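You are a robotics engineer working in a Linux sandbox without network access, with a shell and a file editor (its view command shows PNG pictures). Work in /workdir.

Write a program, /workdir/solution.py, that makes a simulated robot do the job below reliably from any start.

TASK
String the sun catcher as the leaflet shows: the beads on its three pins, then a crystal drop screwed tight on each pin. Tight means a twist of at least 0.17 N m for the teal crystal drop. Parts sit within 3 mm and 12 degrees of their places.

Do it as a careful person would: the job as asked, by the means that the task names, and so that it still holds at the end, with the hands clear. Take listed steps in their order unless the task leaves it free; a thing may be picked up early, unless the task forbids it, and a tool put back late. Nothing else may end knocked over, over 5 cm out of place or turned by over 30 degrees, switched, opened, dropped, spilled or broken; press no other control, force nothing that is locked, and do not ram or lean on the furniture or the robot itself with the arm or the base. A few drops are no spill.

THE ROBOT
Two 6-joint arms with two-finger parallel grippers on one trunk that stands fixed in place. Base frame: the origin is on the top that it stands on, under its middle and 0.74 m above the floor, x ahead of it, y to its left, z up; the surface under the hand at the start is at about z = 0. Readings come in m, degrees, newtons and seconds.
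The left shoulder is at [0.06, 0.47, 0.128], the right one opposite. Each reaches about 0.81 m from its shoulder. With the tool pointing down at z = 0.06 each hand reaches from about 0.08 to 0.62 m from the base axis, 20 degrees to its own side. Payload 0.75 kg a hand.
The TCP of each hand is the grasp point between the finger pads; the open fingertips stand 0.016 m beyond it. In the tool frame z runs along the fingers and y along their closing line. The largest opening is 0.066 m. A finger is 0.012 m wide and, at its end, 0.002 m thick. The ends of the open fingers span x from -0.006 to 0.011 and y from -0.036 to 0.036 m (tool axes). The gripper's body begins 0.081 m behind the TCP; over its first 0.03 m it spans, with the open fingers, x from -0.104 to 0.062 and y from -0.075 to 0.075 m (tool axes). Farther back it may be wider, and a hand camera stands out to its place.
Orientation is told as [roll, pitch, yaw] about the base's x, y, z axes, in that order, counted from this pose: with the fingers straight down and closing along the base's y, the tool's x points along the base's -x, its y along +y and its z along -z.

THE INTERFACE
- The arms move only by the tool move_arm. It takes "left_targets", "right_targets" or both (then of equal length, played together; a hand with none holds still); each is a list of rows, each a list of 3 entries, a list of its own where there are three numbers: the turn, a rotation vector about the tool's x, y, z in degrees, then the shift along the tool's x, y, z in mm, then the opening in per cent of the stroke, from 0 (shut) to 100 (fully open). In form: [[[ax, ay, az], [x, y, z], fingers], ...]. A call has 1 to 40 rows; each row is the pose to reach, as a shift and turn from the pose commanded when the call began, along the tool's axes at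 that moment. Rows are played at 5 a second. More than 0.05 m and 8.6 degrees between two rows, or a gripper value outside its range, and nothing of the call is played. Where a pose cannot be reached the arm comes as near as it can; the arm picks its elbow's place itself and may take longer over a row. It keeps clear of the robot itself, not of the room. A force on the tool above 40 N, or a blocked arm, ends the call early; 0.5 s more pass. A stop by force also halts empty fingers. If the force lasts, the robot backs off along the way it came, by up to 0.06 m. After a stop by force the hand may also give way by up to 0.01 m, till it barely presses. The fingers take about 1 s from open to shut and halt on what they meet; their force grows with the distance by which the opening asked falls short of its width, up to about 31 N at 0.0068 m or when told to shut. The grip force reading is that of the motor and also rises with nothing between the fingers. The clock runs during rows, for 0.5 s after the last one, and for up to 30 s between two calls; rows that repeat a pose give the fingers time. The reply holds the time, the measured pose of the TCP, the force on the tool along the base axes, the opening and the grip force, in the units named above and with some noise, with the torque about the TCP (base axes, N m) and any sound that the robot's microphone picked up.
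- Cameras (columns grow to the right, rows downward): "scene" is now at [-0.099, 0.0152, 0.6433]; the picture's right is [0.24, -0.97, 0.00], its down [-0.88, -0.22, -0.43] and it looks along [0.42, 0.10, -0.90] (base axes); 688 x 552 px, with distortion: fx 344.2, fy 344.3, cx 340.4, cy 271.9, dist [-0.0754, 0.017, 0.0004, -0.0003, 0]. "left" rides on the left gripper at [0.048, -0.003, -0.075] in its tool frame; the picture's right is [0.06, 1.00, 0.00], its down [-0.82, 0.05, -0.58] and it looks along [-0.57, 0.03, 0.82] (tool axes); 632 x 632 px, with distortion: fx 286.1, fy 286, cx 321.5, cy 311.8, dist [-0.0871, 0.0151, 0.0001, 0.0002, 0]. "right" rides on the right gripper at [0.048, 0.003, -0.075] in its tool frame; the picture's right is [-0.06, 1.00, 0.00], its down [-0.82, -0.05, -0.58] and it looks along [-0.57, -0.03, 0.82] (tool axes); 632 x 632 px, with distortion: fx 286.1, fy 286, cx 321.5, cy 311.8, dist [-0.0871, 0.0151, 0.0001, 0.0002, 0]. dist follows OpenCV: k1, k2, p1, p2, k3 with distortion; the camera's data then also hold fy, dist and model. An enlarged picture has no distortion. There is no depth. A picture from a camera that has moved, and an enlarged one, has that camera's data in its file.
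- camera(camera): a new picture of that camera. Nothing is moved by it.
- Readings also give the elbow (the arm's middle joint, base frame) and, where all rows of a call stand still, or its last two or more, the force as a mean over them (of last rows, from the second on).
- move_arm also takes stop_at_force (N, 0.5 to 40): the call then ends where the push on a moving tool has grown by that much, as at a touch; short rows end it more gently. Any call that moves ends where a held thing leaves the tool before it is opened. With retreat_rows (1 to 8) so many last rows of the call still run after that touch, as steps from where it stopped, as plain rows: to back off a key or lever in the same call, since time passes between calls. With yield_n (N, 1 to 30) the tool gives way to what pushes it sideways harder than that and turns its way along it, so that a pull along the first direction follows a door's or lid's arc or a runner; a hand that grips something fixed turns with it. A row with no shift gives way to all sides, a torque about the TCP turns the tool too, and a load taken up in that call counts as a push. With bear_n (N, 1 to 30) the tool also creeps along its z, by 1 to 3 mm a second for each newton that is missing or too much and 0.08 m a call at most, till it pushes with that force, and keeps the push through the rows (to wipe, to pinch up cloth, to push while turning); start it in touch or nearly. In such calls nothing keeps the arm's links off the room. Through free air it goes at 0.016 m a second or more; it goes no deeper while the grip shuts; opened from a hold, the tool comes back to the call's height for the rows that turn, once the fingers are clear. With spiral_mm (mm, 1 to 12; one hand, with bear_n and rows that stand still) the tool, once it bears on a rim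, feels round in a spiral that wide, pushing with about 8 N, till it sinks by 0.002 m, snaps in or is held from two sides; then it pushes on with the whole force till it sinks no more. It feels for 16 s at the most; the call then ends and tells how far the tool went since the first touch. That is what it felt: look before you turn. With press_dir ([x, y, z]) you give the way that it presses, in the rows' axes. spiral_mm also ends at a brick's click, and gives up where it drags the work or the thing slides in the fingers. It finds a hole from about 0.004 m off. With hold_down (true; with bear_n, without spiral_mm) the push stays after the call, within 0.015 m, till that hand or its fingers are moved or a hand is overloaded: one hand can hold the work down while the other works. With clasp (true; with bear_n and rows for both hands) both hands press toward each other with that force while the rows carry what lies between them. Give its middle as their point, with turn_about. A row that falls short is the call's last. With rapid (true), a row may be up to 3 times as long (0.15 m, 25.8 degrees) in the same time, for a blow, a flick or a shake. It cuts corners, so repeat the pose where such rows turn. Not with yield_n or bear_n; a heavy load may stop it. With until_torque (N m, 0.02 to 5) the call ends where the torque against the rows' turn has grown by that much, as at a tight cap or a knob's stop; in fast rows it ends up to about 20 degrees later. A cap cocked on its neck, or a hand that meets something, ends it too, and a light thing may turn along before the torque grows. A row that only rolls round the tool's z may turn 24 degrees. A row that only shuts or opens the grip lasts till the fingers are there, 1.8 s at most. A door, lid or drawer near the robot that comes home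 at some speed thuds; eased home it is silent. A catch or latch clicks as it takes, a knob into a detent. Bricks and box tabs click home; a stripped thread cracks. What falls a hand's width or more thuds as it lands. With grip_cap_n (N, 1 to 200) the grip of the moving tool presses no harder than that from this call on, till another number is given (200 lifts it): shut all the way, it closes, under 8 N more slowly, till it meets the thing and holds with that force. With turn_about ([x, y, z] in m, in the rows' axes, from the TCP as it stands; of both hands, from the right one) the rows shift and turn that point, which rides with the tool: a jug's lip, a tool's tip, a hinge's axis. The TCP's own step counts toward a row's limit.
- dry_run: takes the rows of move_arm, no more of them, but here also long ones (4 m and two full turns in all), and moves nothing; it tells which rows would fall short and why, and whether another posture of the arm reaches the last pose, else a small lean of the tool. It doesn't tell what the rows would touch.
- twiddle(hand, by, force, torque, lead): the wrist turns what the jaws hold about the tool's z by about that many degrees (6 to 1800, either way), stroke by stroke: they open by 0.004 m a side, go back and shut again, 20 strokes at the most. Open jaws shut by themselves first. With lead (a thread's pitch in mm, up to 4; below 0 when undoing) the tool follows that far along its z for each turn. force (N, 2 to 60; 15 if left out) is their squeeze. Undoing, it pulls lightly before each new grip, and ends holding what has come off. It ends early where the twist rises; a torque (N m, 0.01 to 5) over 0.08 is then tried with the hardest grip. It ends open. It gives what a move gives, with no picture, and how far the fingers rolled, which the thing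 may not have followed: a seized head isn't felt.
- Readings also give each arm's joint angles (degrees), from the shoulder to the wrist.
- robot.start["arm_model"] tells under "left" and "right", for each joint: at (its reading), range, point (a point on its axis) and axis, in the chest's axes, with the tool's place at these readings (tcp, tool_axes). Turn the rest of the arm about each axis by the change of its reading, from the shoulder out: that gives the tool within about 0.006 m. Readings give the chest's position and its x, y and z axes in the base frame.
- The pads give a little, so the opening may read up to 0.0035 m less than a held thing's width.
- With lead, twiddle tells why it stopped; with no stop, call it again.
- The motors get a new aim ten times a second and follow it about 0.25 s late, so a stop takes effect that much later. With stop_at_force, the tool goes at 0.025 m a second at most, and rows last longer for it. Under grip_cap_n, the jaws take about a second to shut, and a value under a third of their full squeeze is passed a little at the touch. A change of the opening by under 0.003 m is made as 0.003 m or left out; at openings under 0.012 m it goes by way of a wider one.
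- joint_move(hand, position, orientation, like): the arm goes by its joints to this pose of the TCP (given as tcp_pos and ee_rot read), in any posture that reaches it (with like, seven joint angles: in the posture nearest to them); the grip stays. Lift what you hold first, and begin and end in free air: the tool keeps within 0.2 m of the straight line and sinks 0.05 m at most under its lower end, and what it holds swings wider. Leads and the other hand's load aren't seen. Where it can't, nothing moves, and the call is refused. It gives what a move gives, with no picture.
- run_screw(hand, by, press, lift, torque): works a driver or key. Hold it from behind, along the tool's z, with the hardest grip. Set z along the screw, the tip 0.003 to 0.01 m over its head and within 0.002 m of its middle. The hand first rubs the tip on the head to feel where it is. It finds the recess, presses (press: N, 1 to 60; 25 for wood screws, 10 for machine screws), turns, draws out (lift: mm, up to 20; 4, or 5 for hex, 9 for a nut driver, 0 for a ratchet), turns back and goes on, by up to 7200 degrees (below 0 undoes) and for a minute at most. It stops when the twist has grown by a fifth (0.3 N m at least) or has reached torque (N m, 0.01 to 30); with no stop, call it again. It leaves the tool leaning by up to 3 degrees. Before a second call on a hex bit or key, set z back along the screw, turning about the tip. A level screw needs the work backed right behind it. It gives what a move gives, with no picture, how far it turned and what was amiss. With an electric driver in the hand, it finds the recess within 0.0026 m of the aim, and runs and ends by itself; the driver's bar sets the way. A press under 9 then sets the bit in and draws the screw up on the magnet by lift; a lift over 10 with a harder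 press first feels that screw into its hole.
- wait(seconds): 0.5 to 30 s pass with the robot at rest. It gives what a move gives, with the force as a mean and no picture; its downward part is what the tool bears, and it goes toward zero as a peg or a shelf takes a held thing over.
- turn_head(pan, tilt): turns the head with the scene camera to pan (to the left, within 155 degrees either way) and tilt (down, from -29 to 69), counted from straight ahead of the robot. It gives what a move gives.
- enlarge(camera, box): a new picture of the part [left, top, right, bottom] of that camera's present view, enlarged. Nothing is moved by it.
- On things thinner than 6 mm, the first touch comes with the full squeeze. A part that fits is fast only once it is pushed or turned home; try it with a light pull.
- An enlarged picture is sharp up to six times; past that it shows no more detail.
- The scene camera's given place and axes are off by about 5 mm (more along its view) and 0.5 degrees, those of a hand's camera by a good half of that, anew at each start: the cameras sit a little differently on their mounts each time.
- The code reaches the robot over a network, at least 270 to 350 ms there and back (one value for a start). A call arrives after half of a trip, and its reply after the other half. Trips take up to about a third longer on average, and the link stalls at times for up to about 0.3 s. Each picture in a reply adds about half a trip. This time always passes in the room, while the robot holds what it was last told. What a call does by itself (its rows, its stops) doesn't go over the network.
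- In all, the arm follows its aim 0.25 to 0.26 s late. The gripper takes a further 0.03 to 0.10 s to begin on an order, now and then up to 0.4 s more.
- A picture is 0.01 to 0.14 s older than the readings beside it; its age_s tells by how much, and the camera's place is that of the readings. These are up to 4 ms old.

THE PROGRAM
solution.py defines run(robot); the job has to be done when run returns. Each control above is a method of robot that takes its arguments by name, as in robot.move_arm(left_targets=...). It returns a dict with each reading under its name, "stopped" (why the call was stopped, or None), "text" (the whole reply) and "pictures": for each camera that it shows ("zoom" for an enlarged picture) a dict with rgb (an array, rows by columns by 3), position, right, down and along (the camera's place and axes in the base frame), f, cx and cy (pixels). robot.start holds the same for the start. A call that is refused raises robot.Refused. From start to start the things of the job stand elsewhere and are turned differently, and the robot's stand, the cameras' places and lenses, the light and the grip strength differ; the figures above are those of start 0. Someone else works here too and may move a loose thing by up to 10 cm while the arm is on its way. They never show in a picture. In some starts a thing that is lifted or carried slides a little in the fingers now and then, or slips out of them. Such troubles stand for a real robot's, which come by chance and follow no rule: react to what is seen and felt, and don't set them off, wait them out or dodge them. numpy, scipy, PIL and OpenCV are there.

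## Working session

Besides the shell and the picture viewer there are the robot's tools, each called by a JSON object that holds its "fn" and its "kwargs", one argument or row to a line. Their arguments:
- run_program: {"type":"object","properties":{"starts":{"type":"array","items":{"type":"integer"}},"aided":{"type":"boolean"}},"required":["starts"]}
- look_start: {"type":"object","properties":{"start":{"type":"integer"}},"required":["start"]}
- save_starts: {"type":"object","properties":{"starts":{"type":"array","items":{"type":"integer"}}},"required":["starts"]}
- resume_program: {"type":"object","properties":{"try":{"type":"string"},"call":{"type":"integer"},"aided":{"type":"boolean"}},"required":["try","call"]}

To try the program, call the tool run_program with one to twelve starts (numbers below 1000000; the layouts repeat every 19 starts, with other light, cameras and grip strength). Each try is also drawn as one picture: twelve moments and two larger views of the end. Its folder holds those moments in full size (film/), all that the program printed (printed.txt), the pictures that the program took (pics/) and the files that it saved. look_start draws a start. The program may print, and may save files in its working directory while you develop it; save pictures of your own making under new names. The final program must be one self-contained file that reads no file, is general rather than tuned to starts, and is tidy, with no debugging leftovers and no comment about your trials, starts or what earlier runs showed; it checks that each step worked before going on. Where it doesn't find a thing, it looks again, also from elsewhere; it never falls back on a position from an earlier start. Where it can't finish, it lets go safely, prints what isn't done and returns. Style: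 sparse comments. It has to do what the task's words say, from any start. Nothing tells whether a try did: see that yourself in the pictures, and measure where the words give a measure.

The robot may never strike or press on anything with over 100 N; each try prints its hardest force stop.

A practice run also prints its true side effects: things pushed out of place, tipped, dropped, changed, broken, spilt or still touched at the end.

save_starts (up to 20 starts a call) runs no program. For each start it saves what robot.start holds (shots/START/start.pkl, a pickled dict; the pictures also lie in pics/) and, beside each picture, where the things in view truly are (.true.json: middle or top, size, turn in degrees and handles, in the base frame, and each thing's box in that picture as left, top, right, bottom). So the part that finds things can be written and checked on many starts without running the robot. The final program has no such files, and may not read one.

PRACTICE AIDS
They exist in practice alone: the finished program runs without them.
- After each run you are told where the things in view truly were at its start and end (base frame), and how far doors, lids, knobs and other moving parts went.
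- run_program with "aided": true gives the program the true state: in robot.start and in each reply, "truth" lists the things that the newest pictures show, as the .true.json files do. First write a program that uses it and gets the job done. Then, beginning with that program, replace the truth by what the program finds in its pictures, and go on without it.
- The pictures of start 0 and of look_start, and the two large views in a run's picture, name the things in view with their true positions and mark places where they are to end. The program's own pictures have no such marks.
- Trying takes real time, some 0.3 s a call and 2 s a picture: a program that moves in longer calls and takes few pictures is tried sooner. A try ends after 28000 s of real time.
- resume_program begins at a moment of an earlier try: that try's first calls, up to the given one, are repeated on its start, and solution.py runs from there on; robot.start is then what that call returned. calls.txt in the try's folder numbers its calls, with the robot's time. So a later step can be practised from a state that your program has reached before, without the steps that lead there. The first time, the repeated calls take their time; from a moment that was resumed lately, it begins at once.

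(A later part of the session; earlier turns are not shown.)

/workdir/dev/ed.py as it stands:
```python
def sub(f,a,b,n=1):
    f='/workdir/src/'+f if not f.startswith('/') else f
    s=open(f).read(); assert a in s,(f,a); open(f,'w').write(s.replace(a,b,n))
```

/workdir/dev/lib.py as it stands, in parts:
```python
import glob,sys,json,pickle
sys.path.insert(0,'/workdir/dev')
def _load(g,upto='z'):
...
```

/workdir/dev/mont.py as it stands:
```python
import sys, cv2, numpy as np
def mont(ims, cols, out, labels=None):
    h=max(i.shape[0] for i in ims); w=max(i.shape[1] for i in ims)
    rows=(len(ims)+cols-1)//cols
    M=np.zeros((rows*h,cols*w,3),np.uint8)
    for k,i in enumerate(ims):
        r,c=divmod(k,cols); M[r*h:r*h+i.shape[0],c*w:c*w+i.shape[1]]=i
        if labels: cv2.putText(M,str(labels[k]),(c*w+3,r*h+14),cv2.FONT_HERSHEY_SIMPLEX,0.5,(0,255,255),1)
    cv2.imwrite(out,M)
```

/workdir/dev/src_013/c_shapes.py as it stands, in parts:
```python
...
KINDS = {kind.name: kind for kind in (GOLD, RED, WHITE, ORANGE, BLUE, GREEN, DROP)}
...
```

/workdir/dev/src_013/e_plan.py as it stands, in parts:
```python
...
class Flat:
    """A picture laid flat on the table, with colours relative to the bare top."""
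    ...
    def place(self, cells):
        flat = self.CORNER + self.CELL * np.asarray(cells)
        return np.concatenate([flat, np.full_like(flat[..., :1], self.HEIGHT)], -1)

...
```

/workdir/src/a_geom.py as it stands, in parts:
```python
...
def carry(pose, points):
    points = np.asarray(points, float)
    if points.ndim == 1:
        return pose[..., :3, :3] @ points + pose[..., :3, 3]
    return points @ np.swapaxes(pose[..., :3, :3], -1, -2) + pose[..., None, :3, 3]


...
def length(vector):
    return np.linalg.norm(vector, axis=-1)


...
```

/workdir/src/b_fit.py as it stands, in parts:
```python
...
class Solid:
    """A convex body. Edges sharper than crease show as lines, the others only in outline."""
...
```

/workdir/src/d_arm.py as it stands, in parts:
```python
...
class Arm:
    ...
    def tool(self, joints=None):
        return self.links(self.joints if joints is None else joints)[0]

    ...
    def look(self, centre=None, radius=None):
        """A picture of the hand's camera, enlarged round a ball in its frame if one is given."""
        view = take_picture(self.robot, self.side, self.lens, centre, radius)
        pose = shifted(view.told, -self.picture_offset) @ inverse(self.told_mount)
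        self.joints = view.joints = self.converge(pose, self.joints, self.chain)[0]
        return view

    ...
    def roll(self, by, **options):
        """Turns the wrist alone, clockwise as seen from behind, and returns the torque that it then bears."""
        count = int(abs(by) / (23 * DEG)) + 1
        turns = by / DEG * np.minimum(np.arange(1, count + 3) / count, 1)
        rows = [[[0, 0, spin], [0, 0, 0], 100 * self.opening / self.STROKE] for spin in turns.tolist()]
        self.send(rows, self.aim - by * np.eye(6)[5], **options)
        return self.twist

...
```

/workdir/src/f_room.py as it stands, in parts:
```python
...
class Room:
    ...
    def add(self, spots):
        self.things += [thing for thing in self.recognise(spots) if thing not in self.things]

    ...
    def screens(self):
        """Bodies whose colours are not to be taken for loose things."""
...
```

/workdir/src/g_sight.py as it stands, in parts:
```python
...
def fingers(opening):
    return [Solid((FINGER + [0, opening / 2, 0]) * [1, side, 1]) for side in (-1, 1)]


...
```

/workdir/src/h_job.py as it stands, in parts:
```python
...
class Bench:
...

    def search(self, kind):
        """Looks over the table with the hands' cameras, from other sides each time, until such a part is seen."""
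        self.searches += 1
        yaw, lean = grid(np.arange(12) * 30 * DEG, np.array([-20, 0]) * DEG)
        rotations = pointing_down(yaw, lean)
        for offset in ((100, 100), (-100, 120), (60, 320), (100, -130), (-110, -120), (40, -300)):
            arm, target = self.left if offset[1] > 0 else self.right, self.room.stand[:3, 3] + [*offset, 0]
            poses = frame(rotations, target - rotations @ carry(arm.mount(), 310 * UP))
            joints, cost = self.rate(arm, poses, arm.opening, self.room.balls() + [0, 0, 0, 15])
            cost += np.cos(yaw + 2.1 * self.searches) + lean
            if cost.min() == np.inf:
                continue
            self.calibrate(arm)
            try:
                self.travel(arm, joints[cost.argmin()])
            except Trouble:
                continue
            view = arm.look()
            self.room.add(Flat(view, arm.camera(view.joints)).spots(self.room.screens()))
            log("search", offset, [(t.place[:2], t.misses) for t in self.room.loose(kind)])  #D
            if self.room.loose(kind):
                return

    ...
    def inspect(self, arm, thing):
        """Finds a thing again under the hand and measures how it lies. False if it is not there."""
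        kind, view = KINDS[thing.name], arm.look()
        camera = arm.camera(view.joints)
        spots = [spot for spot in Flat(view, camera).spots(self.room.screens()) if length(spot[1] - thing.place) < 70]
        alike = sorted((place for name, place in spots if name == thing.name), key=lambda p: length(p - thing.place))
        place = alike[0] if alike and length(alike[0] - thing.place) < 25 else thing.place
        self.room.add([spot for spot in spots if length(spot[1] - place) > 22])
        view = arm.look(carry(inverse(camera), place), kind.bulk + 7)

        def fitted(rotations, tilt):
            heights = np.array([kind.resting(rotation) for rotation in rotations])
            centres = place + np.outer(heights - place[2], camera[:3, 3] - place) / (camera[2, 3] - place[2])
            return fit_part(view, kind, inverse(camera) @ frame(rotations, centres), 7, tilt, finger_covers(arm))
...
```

```bash
cd /workdir && cat src/e_plan.py src/f_room.py src/g_sight.py
```

```text
# ---------------------------------------------------------------- finding things on the table

# Name: hue (degrees), the hue's leeway, least saturation, greatest saturation, lightness range.
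COLOURS = {"red": (8, 24, 0.4, 9, -2, 0.3), "orange": (-58, 16, 0.62, 9, -1.2, 0.3),
           "gold": (-77, 13, 0.22, 0.95, -1.2, 0.6), "green": (-153, 16, 0.55, 9, -2, 0.2),
           "teal": (172, 16, 0.18, 0.8, -0.5, 0.5), "blue": (120, 16, 0.4, 9, -2, 0.3),
           "purple": (72, 25, 0.35, 9, -2, 0.3), "white": (0, 180, 0, 0.12, 0.11, 2),
           "black": (0, 180, 0, 0.25, -4, -0.7), "plate": (-163, 35, 0.11, 0.55, -1.6, -0.14)}


class Flat:
    """A picture laid flat on the table, with colours relative to the bare top."""

    CELL, CORNER, SHAPE, HEIGHT = 1.25, np.array([-90.0, -700.0]), (620, 1040), 8.0

    def __init__(self, view, camera):
        self.eye = camera[:3, 3]
        seen = carry(inverse(camera), self.place(np.stack(np.indices(self.SHAPE), -1)))
        pixels = view.project(seen)
        self.shown = view.shows(pixels) & (seen[..., 2] > 0.5 * length(seen))
        rgb = cv2.GaussianBlur(sample(view.rgb, pixels), (0, 0), 0.8)
        grey = self.shown & (rgb.min(2) > 75) & (rgb.min(2) > 0.7 * rgb.max(2))
        usual = np.median(rgb[grey], axis=0) if grey.any() else np.full(3, 150)
        top = cv2.medianBlur(np.where(grey[..., None], rgb, usual).astype(np.uint8), 61)
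        self.brightness = np.log(rgb.mean(2, dtype=np.float32) + 8)
        logs = np.log((rgb + np.float32(8)) / (top + np.float32(8)))
        self.light = logs.mean(2)
        self.colour = (logs[..., 0] - logs[..., 1]) + 1j * (logs[..., 2] - logs[..., 1])

    def place(self, cells):
        flat = self.CORNER + self.CELL * np.asarray(cells)
        return np.concatenate([flat, np.full_like(flat[..., :1], self.HEIGHT)], -1)

    def patches(self, name, closing=4):
        hue, leeway, pale, rich, dark, bright = COLOURS[name]
        strength = np.abs(self.colour)
        mask = (self.shown & (strength >= pale) & (strength < rich) & (self.light > dark) & (self.light < bright)
                & ((self.colour * np.exp(-1j * hue * DEG)).real >= strength * np.cos(leeway * DEG)))
        mask = cv2.morphologyEx(mask.astype(np.uint8), cv2.MORPH_OPEN, np.ones((closing // 4,) * 2))
        mask = cv2.morphologyEx(mask, cv2.MORPH_CLOSE, np.ones((closing, closing)))
        for outline in cv2.findContours(mask, cv2.RETR_EXTERNAL, cv2.CHAIN_APPROX_SIMPLE)[0]:
            hull = cv2.convexHull(outline)[:, 0, ::-1]
            yield np.ascontiguousarray(hull), cv2.contourArea(outline) * self.CELL ** 2

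    def spots(self, screens):
        """The small things in view as (colour, place), leaving out what the screens cover."""
        found = []
        for name in ("teal", "red", "orange", "green", "blue", "purple", "gold", "white", "black"):
            for hull, area in self.patches(name):
                if area < 35:
                    continue
                moments = cv2.moments(hull)
                place = self.place([moments["m10"] / moments["m00"], moments["m01"] / moments["m00"]])
                stretch = length(self.eye - place) / self.eye[2]
                narrow, wide = np.sort(cv2.minAreaRect(hull)[1]) * self.CELL
                if not (moments["m00"] * self.CELL ** 2 > 75 * stretch and 8 < narrow < 32 and wide < 38 * stretch):
                    continue
                if any(length(place - other) < (27 if (kind, name) == ("teal", "gold") else 14) for kind, other in found):
                    continue
                if not any(screen.hides(self.eye, place[None])[0] for screen in screens):
                    found.append((name, place))
        return found

    def plates(self):
        """Poses of the dark green slabs that could be the stand's plate, the nearest to the eye first."""
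        found = []
        for hull, area in self.patches("plate", 13):
            centre, size, spin = cv2.minAreaRect(hull)
            narrow, wide = np.sort(size) * self.CELL
            if area > 2500 and 130 < wide < 210 and 50 < narrow < 115:
                yaw = (spin + (90 if size[0] > size[1] else 0) + 90) % 180 - 90
                found.append(frame(turn(UP * yaw * DEG), self.place(centre) * [1, 1, 0]))
        return sorted(found, key=lambda pose: length(pose[:3, 3] - self.eye))

    def sheets(self, beyond):
        """The two ends of the foot of each standing leaflet: a long, straight step from top to paper."""
        feet = []
        cells = np.stack(np.indices((self.SHAPE[0] // 2, self.SHAPE[1] // 2)), -1) * 2.0
        evidence = []
        for slope in np.linspace(-0.36, 0.36, 49):
            sheared = cells + slope * (cells[..., 1:] - self.SHAPE[1] / 2) * [1, 0]
            bright = sample(self.brightness, sheared[..., ::-1])
            shown = sample(self.shown.astype(np.float32), sheared[..., ::-1]) > 0.9
            paper, top = np.roll(bright, -1, 0), np.maximum(np.roll(bright, 1, 0), np.roll(bright, 5, 0))
            good = shown & (self.place(sheared)[..., 0] > beyond) & (sheared[..., 0] < self.SHAPE[0] - 4)
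            good &= np.minimum(paper, top) > np.median(bright[shown]) - 0.7
            evidence.append((sheared, np.where(good, np.clip(3 * (paper - top) - 0.17, -0.17, 0.1), -0.05)))
        for _ in range(2):
            best = (4.0, None)
            for sheared, step in evidence:
                total = np.cumsum(step, 1)
                gain = total - np.minimum.accumulate(total, 1)
                row, last = np.unravel_index(gain.argmax(), gain.shape)
                if gain[row, last] > best[0]:
                    best = gain[row, last], sheared[row, [total[row, :last].argmin(), last]]
            if best[1] is None:
                break
            ends = self.place(best[1])
            feet.append(ends + (ends - self.eye) * self.HEIGHT / (self.eye[2] - self.HEIGHT))
            for _, step in evidence:
                step[:, max(int(best[1][0, 1] / 2) - 10, 0):int(best[1][1, 1] / 2) + 10] = -1
        return feet

# ---------------------------------------------------------------- keeping clear

def balls_along(start, end, radius, spacing):
    points = np.linspace(start, end, int(length(np.subtract(end, start)) / spacing) + 2)
    return np.c_[points, np.full(len(points), radius)]


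class Thing:
    """Something loose on the table. Its pose is known once a hand has had a close look."""

    def __init__(self, name, place, pose=None):
        self.name, self.place, self.pose = name, place, pose
        self.misses, self.tried = 0, []


class Room:
    """The stand, the loose things and all else that the hands keep clear of."""

    SHEET_RISE, KIT_REACH = (140, 265), 408

    def __init__(self):
        self.stand, self.feet, self.things = None, [], []
        self.strung = [[], [], []]

    def recognise(self, spots):
        """The things for these spots: those known at such a place already, else new ones."""
        things = []
        for name, place in spots:
            if -20 < place[0] < 590 and -480 < place[1] < 560:
                known = [thing for thing in self.things if thing.name == name and length(thing.place - place) < 16]
                if known and known[0].pose is None:
                    known[0].place = place
                things.append(known[0] if known else Thing(name, place))
        return things

    def add(self, spots):
        self.things += [thing for thing in self.recognise(spots) if thing not in self.things]

    def is_near(self, thing):
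        return length(thing.place - self.stand[:3, 3]) < self.KIT_REACH

    def loose(self, kind, near=True):
        return [thing for thing in self.things
                if thing.name == kind.name and thing.misses < 4 and self.is_near(thing) == near]

    def seat(self, pin, string):
        """Where the last part of a string sits on a pin, in the stand's frame."""
        return frame(None, [*TIPS[pin, :2], BAR_TOP + sum(2 * kind.half for kind in string) - string[-1].half])

    def top(self, pin):
        return self.stand @ self.seat(pin, self.strung[pin])

    def seated(self):
        return [(kind, self.seat(pin, string[:n + 1])) for pin, string in enumerate(self.strung)
                for n, kind in enumerate(string)]

    def sheet(self, foot, margin=0):
        along = unit(foot[1] - foot[0])
        ends = foot + np.outer([-margin, margin], along)
        return np.vstack([ends, ends + self.SHEET_RISE[0] * np.cross(along, UP) + self.SHEET_RISE[1] * UP])

    def screens(self):
        """Bodies whose colours are not to be taken for loose things."""
        bodies = [np.vstack([self.sheet(foot, 8) + [x, 0, 0] for x in (-4, 20)]) for foot in self.feet]
        bodies += [lathe([(58, 0), (30, 170)], 12), block([-200, -32, 100], [10, 32, 170]),
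                   np.vstack([ring(32, 170, 8), ring(32, 480, 8) - [170, 0, 0]])]
        bodies += [lathe([(104, 0), (104, 20), (65, 150)], 12) + [60, y, 0] for y in (-470, 470)]
        fixtures = [block([-37, -82, 0], [37, 82, 13]), block([-18, -73, 0], [18, 73, 45])]
        fixtures += [carry(seat, kind.points * 1.3) for kind, seat in self.seated()]
        return [Solid(points) for points in bodies + [carry(self.stand, points) for points in fixtures]]

    def balls(self, spared=None, pin=None):
        """Obstacles as rows of x, y, z and radius, without a thing or a pin that is to be touched."""
        balls = [balls_along([0, 0, 0], [0, 0, 140], 38, 20), balls_along([0, 0, 140], [-170, 0, 480], 38, 25),
                 np.c_[ring(42, 0, 12), np.full(12, 20)]]
        for y in (-470, 470):
            balls += [balls_along([60, y, 30], [60, y, 130], 72, 25),
                      np.c_[ring(88, 6, 36) + [60, y, 0], np.full(36, 16)]]
        for foot in self.feet:
            a, b, c, d = self.sheet(foot)
            balls += [balls_along(a + t * (c - a), b + t * (d - b), 13, 26) for t in np.linspace(0, 1, 12)]
        if self.stand is not None:
            own = [balls_along([x, -74, 6], [x, 74, 6], 8, 10) for x in (-29, 29)]
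            own += [balls_along([-29, y, 6], [29, y, 6], 8, 10) for y in (-74, 74)]
            own += [balls_along([x, -61, 31], [x, 61, 31], 12, 12) for x in (-8, 8)]
            own += [balls_along(tip * [1, 1, 0], tip, 4, 5) for n, tip in enumerate(TIPS) if n != pin]
            own += [[[*seat[:3, 3], kind.bulk + 1]] for kind, seat in self.seated()
                    if pin is None or seat[1, 3] != TIPS[pin, 1]]
            own = np.vstack(own)
            balls.append(np.c_[carry(self.stand, own[:, :3]), own[:, 3]])
        balls += [[[*thing.place, 22 if thing.name == "teal" else 13]] for thing in self.things if thing is not spared]
        return np.vstack(balls)


def clearance(arm, joints, opening, balls, load=None):
    """For each posture, the gap that hand, forearm and load (a ball in the tool's frame) keep."""
    tool, _, pivots = arm.links(joints)
    near = length(balls[:, :3] - tool[:, None, :3, 3]).min(0) < 480
    balls = balls[near]
    local = carry(inverse(tool), balls[:, :3]).astype(np.float32)
    beside = local.copy()
    beside[..., 1] = np.abs(local[..., 1]) - opening / 2
    gaps = (beside @ FINGER_PLANES[:, :3].T + FINGER_PLANES[:, 3]).max(-1)
    for low, high in HAND_BOXES.astype(np.float32):
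        gaps = np.minimum(gaps, length(np.maximum(np.maximum(low - local, local - high), 0)))
    forearm, offsets = (pivots[:, 4] - pivots[:, 2])[:, None], balls[:, :3] - pivots[:, None, 2]
    share = np.clip((offsets * forearm).sum(-1) / (forearm ** 2).sum(-1), 0, 1)
    gaps = np.minimum(gaps, length(offsets - share[..., None] * forearm) - 40)
    if load is not None:
        gaps = np.minimum(gaps, length(local - load[:3]) - load[3])
    corners = np.vstack([block(low, high) for low, high in HAND_BOXES])
    return np.minimum((gaps - balls[:, 3]).min(1), carry(tool, corners)[..., 2].min(1) - 5)


def find_ways(arm, goal, balls):
    """Yields runs of joint angles that lead to the goal clear of everything, the simplest first."""
    ends, opening, load = np.array([arm.joints, goal]), max(arm.opening, arm.width), arm.load()
    poses = arm.tool(ends)
    at_ends = clearance(arm, ends, opening, balls, load)

    def lifted(end, height):
        place = poses[end, :3, 3]
        inward = unit((arm.shoulder - place) * [1, 1, 0])
        tries = shifted(poses[end], np.outer([0, 25, 50, 80, 120], inward) + UP * max(height - place[2], 0))
        joints, found = arm.solve(tries, np.tile(ends[end], (5, 1)))
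        return joints[found][:1]

    def hub(place):
        joints, found = arm.solve(frame(pointing_down(np.arange(12) * 30 * DEG), np.multiply(place, [1, arm.sign, 1])))
        return joints[found][np.argsort(np.abs(joints[found, 5] - ends[:, 5].mean()))[:1]]

    routes = [[]] + [[lifted(0, z), lifted(1, z)] for z in (110, 160, 215, 250)]
    routes += [[lifted(0, z), hub([x, y, z]), lifted(1, z)]
               for z in (130, 220) for x, y in ((170, 230), (170, 90), (260, 300))]
    narrow = []
    for route in routes:
        stops = np.vstack([ends[0], *route, ends[1]])
        pairs = [(a, b) for a, b in zip(stops, stops[1:]) if np.abs(a - b).max() > 1e-4] or [ends]
        legs = [arm.line(a, b, 15, 3.5 * DEG) for a, b in pairs]
        if any(leg is None for leg in legs):
            continue
        path = np.vstack(legs)
        tools = arm.tool(path)
        away = length(tools[:, None, :3, 3] - poses[:, :3, 3])
        wanted = np.minimum(12, (at_ends - 2 + 0.2 * away).min(1))
        spare = (clearance(arm, path, opening, balls, load) - wanted).min()
        spare = min(spare, (tools[:, 2, 3] - np.minimum(60, poses[:, 2, 3].min() - 2)).min())
        rows = np.vstack([leg[::-2][::-1] for leg in legs])
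        if spare >= 0:
            yield rows
        elif spare > -6:
            narrow.append((spare, rows))
    yield from (rows for _, rows in sorted(narrow, key=lambda way: -way[0]))

# ---------------------------------------------------------------- close looks and calibration

def fingers(opening):
    return [Solid((FINGER + [0, opening / 2, 0]) * [1, side, 1]) for side in (-1, 1)]


def finger_covers(arm):
    return [(finger, inverse(arm.mount()), 0.7) for finger in fingers(arm.width)]


def fit_fingers(view, arm):
    """Where the spot between the fingertips lies in the camera's frame, or None."""
    pose, solids = inverse(arm.mount()) @ frame(None, FINGERTIP), [Solid(f.points - FINGERTIP) for f in fingers(arm.width)]
    near = dict(keep=lambda seen: length(seen) > length(pose[:3, 3]) - 22)
    start, _ = slide(view, solids, pose, 7 * view.focal[0] / pose[2, 3], 0.07, **near)
    fit = Fit(view, solids, start, np.diag(1 / np.repeat([5, 0.4 * DEG], 3) ** 2), pose, **near)
    show("fingers", view, fit, solids, pose)  #D
    return fit.pose[:3, 3] if fit.share > 0.7 else None


def stand_covers(room, pose):
    covers = [(clamp, pose, 1.0) for clamp in CLAMPS]
    return covers + [(solid, pose @ seat, 1.5) for kind, seat in room.seated() for solid in kind.solids]


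def fit_stand(view, room, pose, shift, tilt, covers=(), level=False):
    """Fits the stand, expected at pose in the camera's frame within shift and tilt; if level, in that pose's plane."""
    rise, slope = (0.5, 0.08 * DEG) if level else (shift, tilt)
    weights = np.linalg.inv(block_diag(spread(rise, shift, pose[:3, 2]), spread(tilt, slope, pose[:3, 2])))
    reach = 2 * shift * view.focal[0] / pose[2, 3] + 3
    steps = np.arange(-2, 3) * 0.8 * tilt if tilt > 0.6 * DEG else np.array([-1, 0, 1]) * tilt
    start, starts = pose, []
    for axis in (2, 2) if level else (2, 1, 0, 2, 1):
        covered = [*covers, *stand_covers(room, start)]
        tries = [slide(view, STAND, start @ frame(turn(step * np.eye(3)[axis])), reach, shift / pose[2, 3], covers=covered)
                 for step in steps * (0.5 if len(starts) > 2 * len(steps) else 1)]
        starts += tries
        start = max(tries, key=lambda entry: entry[1])[0]
        reach = min(reach, 10)
    covered = [*covers, *stand_covers(room, start)]
    fits = [Fit(view, STAND, start, weights, pose, (4, 3, 2, 1.5), covers=covered)
            for start, _ in sorted(starts, key=lambda entry: -entry[1])[:10:2]]
    fit = max(fits, key=lambda fit: fit.merit)
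    return fit if fit.share > 0.55 and fit.count > 80 else None


def fit_part(view, kind, poses, shift, tilt, covers=()):
    """The best fit of a part from among these starting poses in the camera's frame."""
    starts = []
    for pose in poses:
        reach = shift * view.focal[0] / pose[2, 3]
        start, score = slide(view, kind.solids, pose, reach, min(shift / pose[2, 3], 0.04), covers=covers)
        starts.append((score, start, pose))
    fits = []
    for _, start, pose in sorted(starts, key=lambda entry: -entry[0])[:4 + len(poses) // 6]:
        spin = np.pi / kind.facets if kind.facets else 1e-3
        doubt = block_diag(shift ** 2 * np.eye(3), spread(spin, tilt, pose[:3, 2]))
        fits.append(Fit(view, kind.solids, start, np.linalg.inv(doubt), pose, (8, 6, 4, 3, 2, 1.5), covers=covers))
    fit = max(fits, key=lambda fit: fit.merit)
    if kind.facets and len(poses) > 3:
        fits.append(fit_part(view, kind, spun(kind, fit.pose), 2, tilt, covers))
    return max(fits, key=lambda fit: fit.merit)


def spun(kind, pose):
    """The pose at some turns about the hole, enough to meet a faceted part's."""
    angles = np.arange(3) * 2 * np.pi / (3 * kind.facets) if kind.facets else [0]
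    return [pose @ frame(turn(UP * a)) for a in angles]


def tumbled(kind):
    """Orientations in which a part may have come to lie."""
    tilts = (0, 90) if kind is DROP else (0, 25, 48, 70, 90)
    rotations = [turn(UP * heading) @ turn([0, tilt * DEG, 0]) for tilt in tilts
                 for heading in np.linspace(0, 2 * np.pi, int(1 + 19 * np.sin(tilt * DEG)), endpoint=False)]
    return np.array(rotations) @ turn(UP * np.pi / (kind.facets or 1))


def convincing(fit, kind):
    return fit.share > 0.6 and (kind is DROP or fit.rim_share > 0.4 or fit.merit > 1.2)


class Calibration:
    """Works out the arms' and cameras' errors and the stand's place from all that was seen."""

    def __init__(self, arms, room):
        self.arms, self.room = arms, room
        self.head_errors = np.zeros(6)
        # x, y and yaw of each place where the stand has stood; a sighting names its place by number.
        self.places, self.heads = np.zeros((0, 3)), []
        self.stands = {arm: [] for arm in arms}
        self.heights = {arm: [] for arm in arms}
        self.seats = {arm: None for arm in arms}

    def sighting(self, source, pose, doubt):
        doubt = doubt + np.diag(np.repeat([0.6, 0.15 * DEG], 3) ** 2)
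        return len(self.places) - 1, source, pose, np.linalg.cholesky(np.linalg.inv(doubt)).T

    def head_camera(self, told, errors=None):
        errors = self.head_errors if errors is None else errors
        return told @ frame(turn(errors[3:]), errors[:3])

    def note_head(self, view, fit):
        """Takes in the head's sight of the stand, if that is the first or the stand has moved."""
        pose = self.head_camera(view.told) @ fit.pose
        if self.heads:
            _, told, earlier, _ = self.heads[-1]
            change = gap(pose, self.head_camera(told) @ earlier)
            log("stand change", change[:3], change[3:] / DEG)  #D
            if length(np.cross(change[:3], unit(pose[:3, 3] - view.told[:3, 3]))) < 1.2 and abs(change[5]) < 0.7 * DEG:
                return
        self.places = np.vstack([self.places, [*pose[:2, 3], turn_of(pose[:3, :3])[2]]])
        self.heads.append(self.sighting(view.told, fit.pose, fit.doubt()))
        self.update()

    @staticmethod
    def split(values):
        places = values[38:].reshape(-1, 3)
        return values[:6], values[6:38].reshape(2, 16), frame(turn(places * UP), places * [1, 1, 0])

    def misfits(self, values):
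        head_errors, arm_errors, stands = self.split(values)

        def of_stand(sightings, camera, errors):
            places, sources, poses, weights = map(np.array, zip(*sightings))
            return (weights @ gap(poses, inverse(camera(sources, errors)) @ stands[places])[..., None]).ravel()

        misfits = [head_errors / np.r_[5, 5, 9, np.full(3, 0.6 * DEG)], of_stand(self.heads, self.head_camera, head_errors)]
        for arm, errors in zip(self.arms, arm_errors):
            misfits.append(errors / Arm.DOUBT)
            if self.stands[arm]:
                misfits.append(of_stand(self.stands[arm], arm.camera, errors))
            if self.heights[arm]:
                joints, poses, heights = map(np.array, zip(*self.heights[arm]))
                misfits.append(((arm.camera(joints, errors) @ poses)[:, 2, 3] - heights) / 1.5)
            if self.seats[arm] is not None:
                misfits.append((carry(arm.mount(errors), self.seats[arm]) - FINGERTIP) / 0.2)
        return np.concatenate(misfits)

    def update(self):
        values = np.r_[self.head_errors, self.arms[0].errors, self.arms[1].errors, self.places.ravel()]
        scale = np.r_[np.repeat([5, DEG], 3), Arm.DOUBT, Arm.DOUBT, [5, 5, DEG] * len(self.places)]
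        values = least_squares(self.misfits, values, x_scale=scale, loss="soft_l1", f_scale=2.5, ftol=1e-4).x
        self.head_errors, (self.arms[0].errors, self.arms[1].errors), stands = self.split(values)
        self.places, self.room.stand = values[38:].reshape(-1, 3), stands[-1]
```

```bash
cd /workdir && cat src/b_fit.py dev/debug.py; ls dev; cat dev/ed.py
```

```text
# ---------------------------------------------------------------- fitting shapes to pictures

OUTLINE, CREASE, RIM = range(3)


class View:
    """A picture and its lens. Points are given in the camera's frame."""

    def __init__(self, picture):
        self.rgb = np.asarray(picture["rgb"])
        self.focal = np.array([picture["f"], picture.get("fy", picture["f"])], float)
        self.centre = np.array([picture["cx"], picture["cy"]], float)
        self.dist = np.array(picture.get("dist", np.zeros(5)), float)
        axes = np.array([picture["right"], picture["down"], picture["along"]]).T
        self.told = frame(squared(axes), 1000 * np.array(picture["position"]))
        self.size = np.array(self.rgb.shape[1::-1])
        self._tones = None

    def _bend(self, flat):
        k1, k2, p1, p2, k3 = self.dist
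        x, y = flat[..., 0], flat[..., 1]
        r = x * x + y * y
        gain = 1 + r * (k1 + r * (k2 + r * k3))
        return np.stack([x * gain + 2 * p1 * x * y + p2 * (r + 2 * x * x),
                         y * gain + p1 * (r + 2 * y * y) + 2 * p2 * x * y], -1)

    def project(self, points):
        points = np.asarray(points, float)
        flat = points[..., :2] / np.maximum(points[..., 2:], 1e-3)
        return self._bend(np.clip(flat, -3, 3)) * self.focal + self.centre

    def rays(self, pixels):
        bent = (np.asarray(pixels, float) - self.centre) / self.focal
        flat = bent.copy()
        for _ in range(12):
            flat += bent - self._bend(flat)
        return np.concatenate([flat, np.ones_like(flat[..., :1])], -1)

    def shows(self, pixels, margin=0):
        return np.all((pixels >= margin) & (pixels <= self.size - 1 - margin), -1)

    def tones(self):
        if self._tones is None:
            logs = cv2.GaussianBlur(np.log(self.rgb.astype(np.float32) + 25), (0, 0), 0.9)
            light = logs.mean(2, keepdims=True)
            self._tones = np.concatenate([light, 1.3 * (logs - light)], 2)
        return self._tones


def sample(image, pixels):
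    pixels = np.asarray(pixels, np.float32)
    return cv2.remap(image, pixels[..., 0], pixels[..., 1], cv2.INTER_LINEAR,
                     borderMode=cv2.BORDER_REPLICATE)


class Solid:
    """A convex body. Edges sharper than crease show as lines, the others only in outline."""

    def __init__(self, points, crease=np.pi):
        self.points = np.asarray(points, float)
        hull = ConvexHull(self.points)
        self.planes = np.unique(hull.equations.round(6), axis=0)
        face, corner = np.nonzero(hull.neighbors > np.arange(len(hull.simplices))[:, None])
        ends = np.stack([hull.simplices[face, (corner + k) % 3] for k in (1, 2)], 1)
        normals = np.stack([hull.equations[face, :3], hull.equations[hull.neighbors[face, corner], :3]], 1)
        bend = np.arccos(np.clip((normals[:, 0] * normals[:, 1]).sum(1), -1, 1))
        real = bend > 0.01
        self.ends, self.normals, self.sharp = self.points[ends[real]], normals[real], bend[real] > crease
        self.rim = np.zeros(len(self.ends), bool)

    def bored(self, radius, height, sides, sharp):
        """Adds the rim of a hole in the face at this height."""
        corners = ring(radius, height, sides)
        ends = np.stack([corners, np.roll(corners, -1, 0)], 1)
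        face = np.tile(np.sign(height) * UP, (sides, 1))
        wall = face if sharp else 0.15 * face - unit(ends.mean(1) * [1, 1, 0])
        self.ends = np.concatenate([self.ends, ends])
        self.normals = np.concatenate([self.normals, np.stack([face, wall], 1)])
        self.sharp = np.r_[self.sharp, np.full(sides, sharp)]
        self.rim = np.r_[self.rim, np.ones(sides, bool)]
        return self

    def edges(self, eye):
        facing = (self.normals * (eye - self.ends.mean(1))[:, None]).sum(2) > 0
        outline = facing[:, 0] != facing[:, 1]
        seen = (outline | self.sharp & facing.any(1)) & (facing[:, 0] | ~self.rim)
        return self.ends[seen], np.where(self.rim, RIM, np.where(outline, OUTLINE, CREASE))[seen]

    def hides(self, eye, points, margin=0.0):
        """Which points lie behind or in this body, seen from eye."""
        normals = self.planes[:, :3]
        room = margin - self.planes[:, 3] - normals @ eye
        rate = (points - eye) @ normals.T
        reach = room / np.where(np.abs(rate) < 1e-9, 1e-9, rate)
        enter = np.where(rate < 0, reach, 0).max(1)
        return enter < np.minimum(np.where(rate >= 0, reach, np.inf).min(1), 1)


def ring(radius, height, sides, phase=0.0):
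    a = phase + np.arange(sides) * 2 * np.pi / sides
    return np.stack([radius * np.cos(a), radius * np.sin(a), np.full(sides, float(height))], 1)


def lathe(profile, sides):
    return np.concatenate([ring(r, z, sides) for r, z in profile])


def block(low, high, bevel=0.0):
    low, high = np.array(low, float), np.array(high, float)
    signs = np.array([[x, y, z] for x in (-1, 1) for y in (-1, 1) for z in (-1, 1)])
    core = (low + high) / 2 + signs * ((high - low) / 2 - bevel)
    if not bevel:
        return core
    ways = np.vstack([np.eye(3), (1 - np.eye(3)) / np.sqrt(2)])
    return np.concatenate([core + bevel * signs * way for way in ways])


def edge_points(view, solids, pose, spacing, covers=(), keep=None):
    """Points along the visible edges (in the shape's frame), their pixels, normals and role."""
    eye = inverse(pose)[:3, 3]
    found = []
    for solid in solids:
        ends, role = solid.edges(eye)
        pixels = view.project(carry(pose, ends))
        spans = length(pixels[:, 1] - pixels[:, 0])
        total = np.cumsum(spans)
        at = np.arange(spacing / 2, total[-1], max(spacing, total[-1] / 1500))
        edge = np.searchsorted(total, at)
        along = ends[edge, 1] - ends[edge, 0]
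        points = ends[edge, 1] - along * ((total[edge] - at) / spans[edge])[:, None]
        free = np.ones(len(points), bool)
        for other in solids:
            if other is not solid:
                free &= ~other.hides(eye, points + 0.4 * unit(eye - points), 0.05)
        found.append((points[free], unit(along[free]), role[edge][free]))
    points, along, role = (np.concatenate(part) for part in zip(*found))
    seen = carry(pose, points)
    pixels = view.project(seen)
    free = view.shows(pixels, 4) & (seen[:, 2] > 5)
    for solid, place, margin in covers:
        back = inverse(place)
        free &= ~solid.hides(back[:3, 3], carry(back, seen), margin)
    if keep is not None:
        free &= keep(seen)
    way = unit(view.project(carry(pose, points[free] + 0.01 * along[free])) - pixels[free])
    return points[free], pixels[free], way[:, ::-1] * [1, -1], role[free]


def edge_strength(view, pixels, normals, reach):
    """How much of a sharp edge lies at each whole step along the normals."""
    steps = np.arange(-reach - 5, reach + 6)
    line = pixels[:, None] + normals[:, None] * steps[:, None]
    side = normals[:, None, ::-1] * [1, -1]
    tones = sum(sample(view.tones(), line + k * side) for k in (-2, -1, 0, 1, 2)) / 5
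    slope = (tones[:, 2:] - tones[:, :-2]) / 2
    strength = np.linalg.norm(slope, axis=2)
    return np.maximum(strength[:, 4:-4] - np.minimum(strength[:, :-8], strength[:, 8:]), 0)


def pixel_rates(view, pose, points, normals):
    """How far each edge point moves along its normal for each part of a nudge."""
    arms = points @ pose[:3, :3].T
    seen = arms + pose[:3, 3]
    base = view.project(seen)
    rate = np.stack([((view.project(seen + 0.01 * e) - base) * normals).sum(1) for e in np.eye(3)], 1) / 0.01
    return np.hstack([rate, np.cross(arms, rate)])


def saturated(strength):
    return strength ** 2 / (strength ** 2 + 0.012 ** 2)


def slide(view, solids, pose, reach, depth=0.0, **hidden):
    """The best of the poses within reach pixels and a share depth of the distance, and its score."""
    points, pixels, normals, _ = edge_points(view, solids, pose, 6, **hidden)
    if len(points) < 12:
        return pose, 0.0
    rates = pixel_rates(view, pose, points, normals)[:, :3]
    origin = pose[:3, 3]
    stride = max(1.5, reach / 12)
    swell = np.abs(rates @ origin).max() * depth
    far = int(1.5 * reach + swell + 3)
    table = cv2.GaussianBlur(saturated(edge_strength(view, pixels, normals, far)), (0, 0), 0.6 * stride, sigmaY=0.01)
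    across = np.linspace(-reach, reach, 2 * int(reach / stride) + 1) * origin[2] / view.focal[0]
    deeper = np.linspace(-depth, depth, 2 * int(swell / stride) + 1) if swell >= stride else [0.0]
    u, v, d = (g.ravel() for g in np.meshgrid(across, across, deeper))
    steps = np.c_[u, v, 0 * u] + d[:, None] * origin
    index = np.clip(np.rint(steps @ rates.T).astype(int) + far, 0, 2 * far)
    score = table[np.arange(len(points)), index].mean(1)
    return shifted(pose, steps[score.argmax()]), float(score.max())


class Fit:
    """Pulls a shape's pose onto the edges of a picture, held to prior by the weights."""

    def __init__(self, view, solids, pose, weights, prior=None, windows=(5, 3, 2, 1.5), **hidden):
        prior = pose if prior is None else prior
        self.pose, self.information = pose, weights
        self.share = self.rim_share = self.count = self.merit = 0
        for window in windows:
            points, pixels, normals, role = edge_points(view, solids, self.pose, 4, **hidden)
            if len(points) < 20:
                return
            reach = int(2.5 * window) + 2
            strength = edge_strength(view, pixels, normals, reach)
            offsets = np.arange(-reach, reach + 1)
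            peak = np.zeros_like(strength)
            inner = strength[:, 1:-1]
            peak[:, 1:-1] = saturated(inner) * (inner >= strength[:, :-2]) * (inner > strength[:, 2:])
            rates = pixel_rates(view, self.pose, points, normals)
            away, step, rows = gap(self.pose, prior), np.zeros(6), np.arange(len(points))
            for _ in range(4):
                moved = rates @ step
                best = (peak * np.exp(-0.5 * ((offsets - moved[:, None]) / window) ** 2)).argmax(1)
                best = np.clip(best, 1, 2 * reach - 1)
                a, b, c = (strength[rows, best + k] for k in (-1, 0, 1))
                target = offsets[best] + np.clip(0.5 * (a - c) / np.minimum(a - 2 * b + c, -1e-9), -0.5, 0.5)
                trust = peak[rows, best] / (1 + ((target - moved) / (0.5 * window)) ** 2)
                self.information = rates.T @ (rates * trust[:, None]) / 2 + weights
                step = np.linalg.solve(self.information, rates.T @ (trust * target) / 2 - weights @ away)
            self.pose = nudged(self.pose, step)
        misfit = target - rates @ step
        good = (np.abs(misfit) < 1.2) & (peak[rows, best] > 0.25)
        self.count = int(good.sum())
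        self.share = good[role == OUTLINE].sum() / max((role == OUTLINE).sum(), 20)
        self.rim_share = good[role == RIM].sum() / max((role == RIM).sum(), 5)
        close = peak[rows, best] * np.exp(-0.5 * misfit ** 2)
        self.merit = sum(worth * close[role == part].sum() / max((role == part).sum(), least)
                         for part, worth, least in ((OUTLINE, 1, 20), (CREASE, 0.5, 40), (RIM, 0.4, 5)))
        self.edges = points, pixels + normals * target[:, None], normals, good, misfit  #D

    def doubt(self):
        return 4 * np.linalg.inv(self.information)



import pickle,time as _time
np.set_printoptions(suppress=True,linewidth=250,precision=1)
_N=[0]; _FITS=[]
def log(*a): print(*[round(float(x),2) if isinstance(x,(float,np.floating)) else x for x in a])
def show(tag,view,fit,solids,guess):
    _N[0]+=1; im=view.rgb[:,:,::-1].copy()
    def dot(p,c): cv2.circle(im,(int(p[0]*16),int(p[1]*16)),14,c,-1,cv2.LINE_AA,4)
    if fit is not None and hasattr(fit,'edges'):
        P,_,_,good,_=fit.edges
        for p,g in list(zip(view.project(carry(fit.pose,P)),good))[::2]: dot(p,(0,255,0) if g else (0,0,255))
        g=gap(fit.pose,guess); txt='%d %s sh %.2f rim %.2f m %.2f n %d'%(_N[0],tag,fit.share,fit.rim_share,fit.merit,fit.count); print('  #',txt,g[:3],g[3:]/DEG)
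    else:
        for p in edge_points(view,solids,guess,8)[1]: dot(p,(255,0,255))
        txt='%d %s none'%(_N[0],tag); print('  #',txt)
    cv2.putText(im,txt,(4,24),0,0.8,(0,255,255),2); cv2.imwrite('fit%03d.jpg'%_N[0],im)
    _FITS.append(dict(n=_N[0],tag=tag,pic=_NP[0],guess=guess,pose=None if fit is None else fit.pose,joints=getattr(view,'joints',None),widths=[a.width for a in _JOB[0].arms],errors=[a.errors.copy() for a in _JOB[0].arms],strung=[[k.name for k in s] for s in _JOB[0].room.strung]))
_NP=[0]; _tp=take_picture
def take_picture(*a,**k):
    _NP[0]+=1; return _tp(*a,**k)
_JOB=[None]; _ji=Job.__init__
def _init(s,robot): _JOB[0]=s; _ji(s,robot)
Job.__init__=_init
_run=run
def run(robot):
    try: _run(robot)
    except Exception:
        import traceback; print(traceback.format_exc()[-1500:])
    j=_JOB[0]; pickle.dump(dict(fits=_FITS,stand=j.room.stand,errors=[a.errors for a in j.arms],head=j.calibration.head_errors),open('log.pkl','wb')); print(' '*2500)
ba9.pkl
base0.py
beads0.py
build.sh
cal0.py
cam.py
col0.py
debug.py
ed.py
exp1.py
exp2.py
exp3.py
exp4.py
exp5.py
exp6.py
exp7.py
exp8.py
finger0.py
finger1.py
fits.py
hand0.py
kin0.py
lag0.py
lag1.py
lib.py
logs.py
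mont.py
obs9.pkl
p.sh
sfm0.py
shape0.py
shape1.py
shape2.py
shape3.py
shape4.py
shape5.py
shape6.py
src_013
stand0.py
stand1.py
stand_par.pkl
t2.py
t_arm.py
t_drop.py
t_dry.py
t_dry2.py
t_dry3.py
t_dry4.py
t_feas.py
t_feas2.py
t_fing.py
t_fing2.py
t_flat.py
t_head.py
t_moved.py
t_plate.py
top0.py
y_left.pkl
y_right.pkl
def sub(f,a,b,n=1):
    f='/workdir/src/'+f if not f.startswith('/') else f
    s=open(f).read(); assert a in s,(f,a); open(f,'w').write(s.replace(a,b,n))
```

```bash
cd /workdir && cat > /tmp/e4.py <<'EOF'
import sys; sys.path.insert(0,'/workdir/dev')
from ed import sub
sub('h_job.py','''    def search(self, kind):''','''    def spots_near(self, arm, place, radius):
        """The things that the hand's camera shows on the table round a place."""
        view = arm.look()
        hand = [Solid(carry(arm.tool(), finger.points)) for finger in fingers(arm.width)]
        spots = Flat(view, arm.camera(view.joints)).spots(self.room.screens() + hand)
        return [spot for spot in spots if length(spot[1] - place) < radius]

    def search(self, kind):''')
sub('h_job.py','''        for offset in ((100, 100), (-100, 120), (60, 320), (100, -130), (-110, -120), (40, -300)):
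''','''        offsets = [(100, 100), (-100, 120), (60, 320), (100, -130), (-110, -120), (40, -300)]
        for offset in np.roll(offsets, 1 - self.searches, axis=0):
''')
sub('h_job.py','''            view = arm.look()
            self.room.add(Flat(view, arm.camera(view.joints)).spots(self.room.screens()))
''','''            self.room.add(self.spots_near(arm, target, 210))
''')
sub('h_job.py','''        kind, view = KINDS[thing.name], arm.look()
        camera = arm.camera(view.joints)
        spots = [spot for spot in Flat(view, camera).spots(self.room.screens()) if length(spot[1] - thing.place) < 70]
''','''        kind, spots = KINDS[thing.name], self.spots_near(arm, thing.place, 70)
        camera = arm.camera(arm.joints)
''')
EOF
python3 /tmp/e4.py && dev/build.sh && cat dev/p.sh dev/fits.py && sed -n 1,60p dev/lib.py
```

```text
1772 solution.py
#!/bin/bash
# p.sh RUN [from [to]]
d=$(ls -d /workdir/runs/$(printf %03d $1)_*); grep -v '^\s*$' $d/printed.txt | cut -c1-${W:-230} | sed -n "${2:-1},${3:-\$}p"
import sys,cv2; sys.path.insert(0,'/workdir/dev')
from mont import mont
import glob
d=glob.glob(f'/workdir/runs/{int(sys.argv[1]):03d}_*')[0]; ns=[]
for a in sys.argv[2:]:
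    ns+=list(range(int(a.split('-')[0]),int(a.split('-')[-1])+1))
s=400 if len(ns)>4 else 560
mont([cv2.resize(cv2.imread(f'{d}/fit{n:03d}.jpg'),(s,s),interpolation=cv2.INTER_AREA) for n in ns],min(4,len(ns)) if len(ns)!=4 else 2,'/workdir/view/a.png')
import glob,sys,json,pickle
sys.path.insert(0,'/workdir/dev')
def _load(g,upto='z'):
    for f in sorted(glob.glob('/workdir/src/*.py')):
        if f.split('/')[-1][0]<=upto: exec(compile(open(f).read(),f,'exec'),g)
_load(globals())
np.set_printoptions(suppress=True,linewidth=200,precision=2)
from mont import mont
def lv(path):
    p=json.load(open(path.replace('.png','.json'))); p['rgb']=cv2.imread(path)[:,:,::-1].copy(); return View(p)
def drawfit(view,fit=None,solids=None,pose=None,s=1,**hidden):
    im=cv2.resize(view.rgb[:,:,::-1],None,fx=s,fy=s,interpolation=cv2.INTER_CUBIC).copy()
    def dot(p,c): cv2.circle(im,(int(((p[0]+.5)*s-.5)*16),int(((p[1]+.5)*s-.5)*16)),12,c,-1,cv2.LINE_AA,4)
    if solids is not None:
        for p in edge_points(view,solids,pose,4,**hidden)[1]: dot(p,(255,0,255))
    if fit is not None and hasattr(fit,'edges'):
        P,_,_,good,_=fit.edges
        for p,g in zip(view.project(carry(fit.pose,P)),good): dot(p,(0,255,0) if g else (0,0,255))
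    return im
def rundir(n): return glob.glob(f'/workdir/runs/{int(n):03d}_*')[0]
def runfits(n):
    d=rundir(n); L=pickle.load(open(d+'/log.pkl','rb')); F=[f for f in sorted(glob.glob(d+'/pics/*.png'),key=lambda f:int(f.split('/')[-1].split('_')[0])) if '/000_' not in f]
    for f in L['fits']: f['file']=F[f['pic']-1]
    return L
class _R: pass
def arms(start):
    r=_R(); r.start=pickle.load(open(f'/workdir/shots/{start}/start.pkl','rb')); return Arm(r,'left'),Arm(r,'right')
```

```bash
cd /workdir && cat > dev/p.sh <<'EOF'
#!/bin/bash
# p.sh START [from [to]] : printed output of the latest try of that start
d=$(ls -d /workdir/runs/*_start$1 | tail -1); grep -v '^\s*$' $d/printed.txt | cut -c1-${W:-230} | sed -n "${2:-1},${3:-\$}p"
EOF
sed -i "s#d=glob.glob(f'/workdir/runs/{int(sys.argv\[1\]):03d}_\*')\[0\]#d=sorted(glob.glob(f'/workdir/runs/*_start{sys.argv[1]}'))[-1]#" dev/fits.py
sed -i "s#def rundir(n): .*#def rundir(n): return sorted(glob.glob(f'/workdir/runs/*_start{n}'))[-1]#" dev/lib.py
grep -n "glob.glob" dev/fits.py dev/lib.py | cut -c1-150; ls runs; df -h /workdir | tail -1; du -sh runs/013*
```

```text
dev/fits.py:4:d=sorted(glob.glob(f'/workdir/runs/*_start{sys.argv[1]}'))[-1]; ns=[]
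dev/lib.py:4:    for f in sorted(glob.glob('/workdir/src/*.py')):
dev/lib.py:20:def rundir(n): return sorted(glob.glob(f'/workdir/runs/*_start{n}'))[-1]
dev/lib.py:22:    d=rundir(n); L=pickle.load(open(d+'/log.pkl','rb')); F=[f for f in sorted(glob.glob(d+'/pics/*.png'),key=lambda f:int(f.split('/')[-
002_start1
003_start1
004_start1
005_start1
006_start1
007_start1
008_start1
009_start1
010_start1
011_start1
012_start1
013_start1
014_start1
015_start2
015_start5
015_start9
016_start2
016_start9
/dev/vda        252G  2.1G   80G   3% /
154M	runs/013_start1
```

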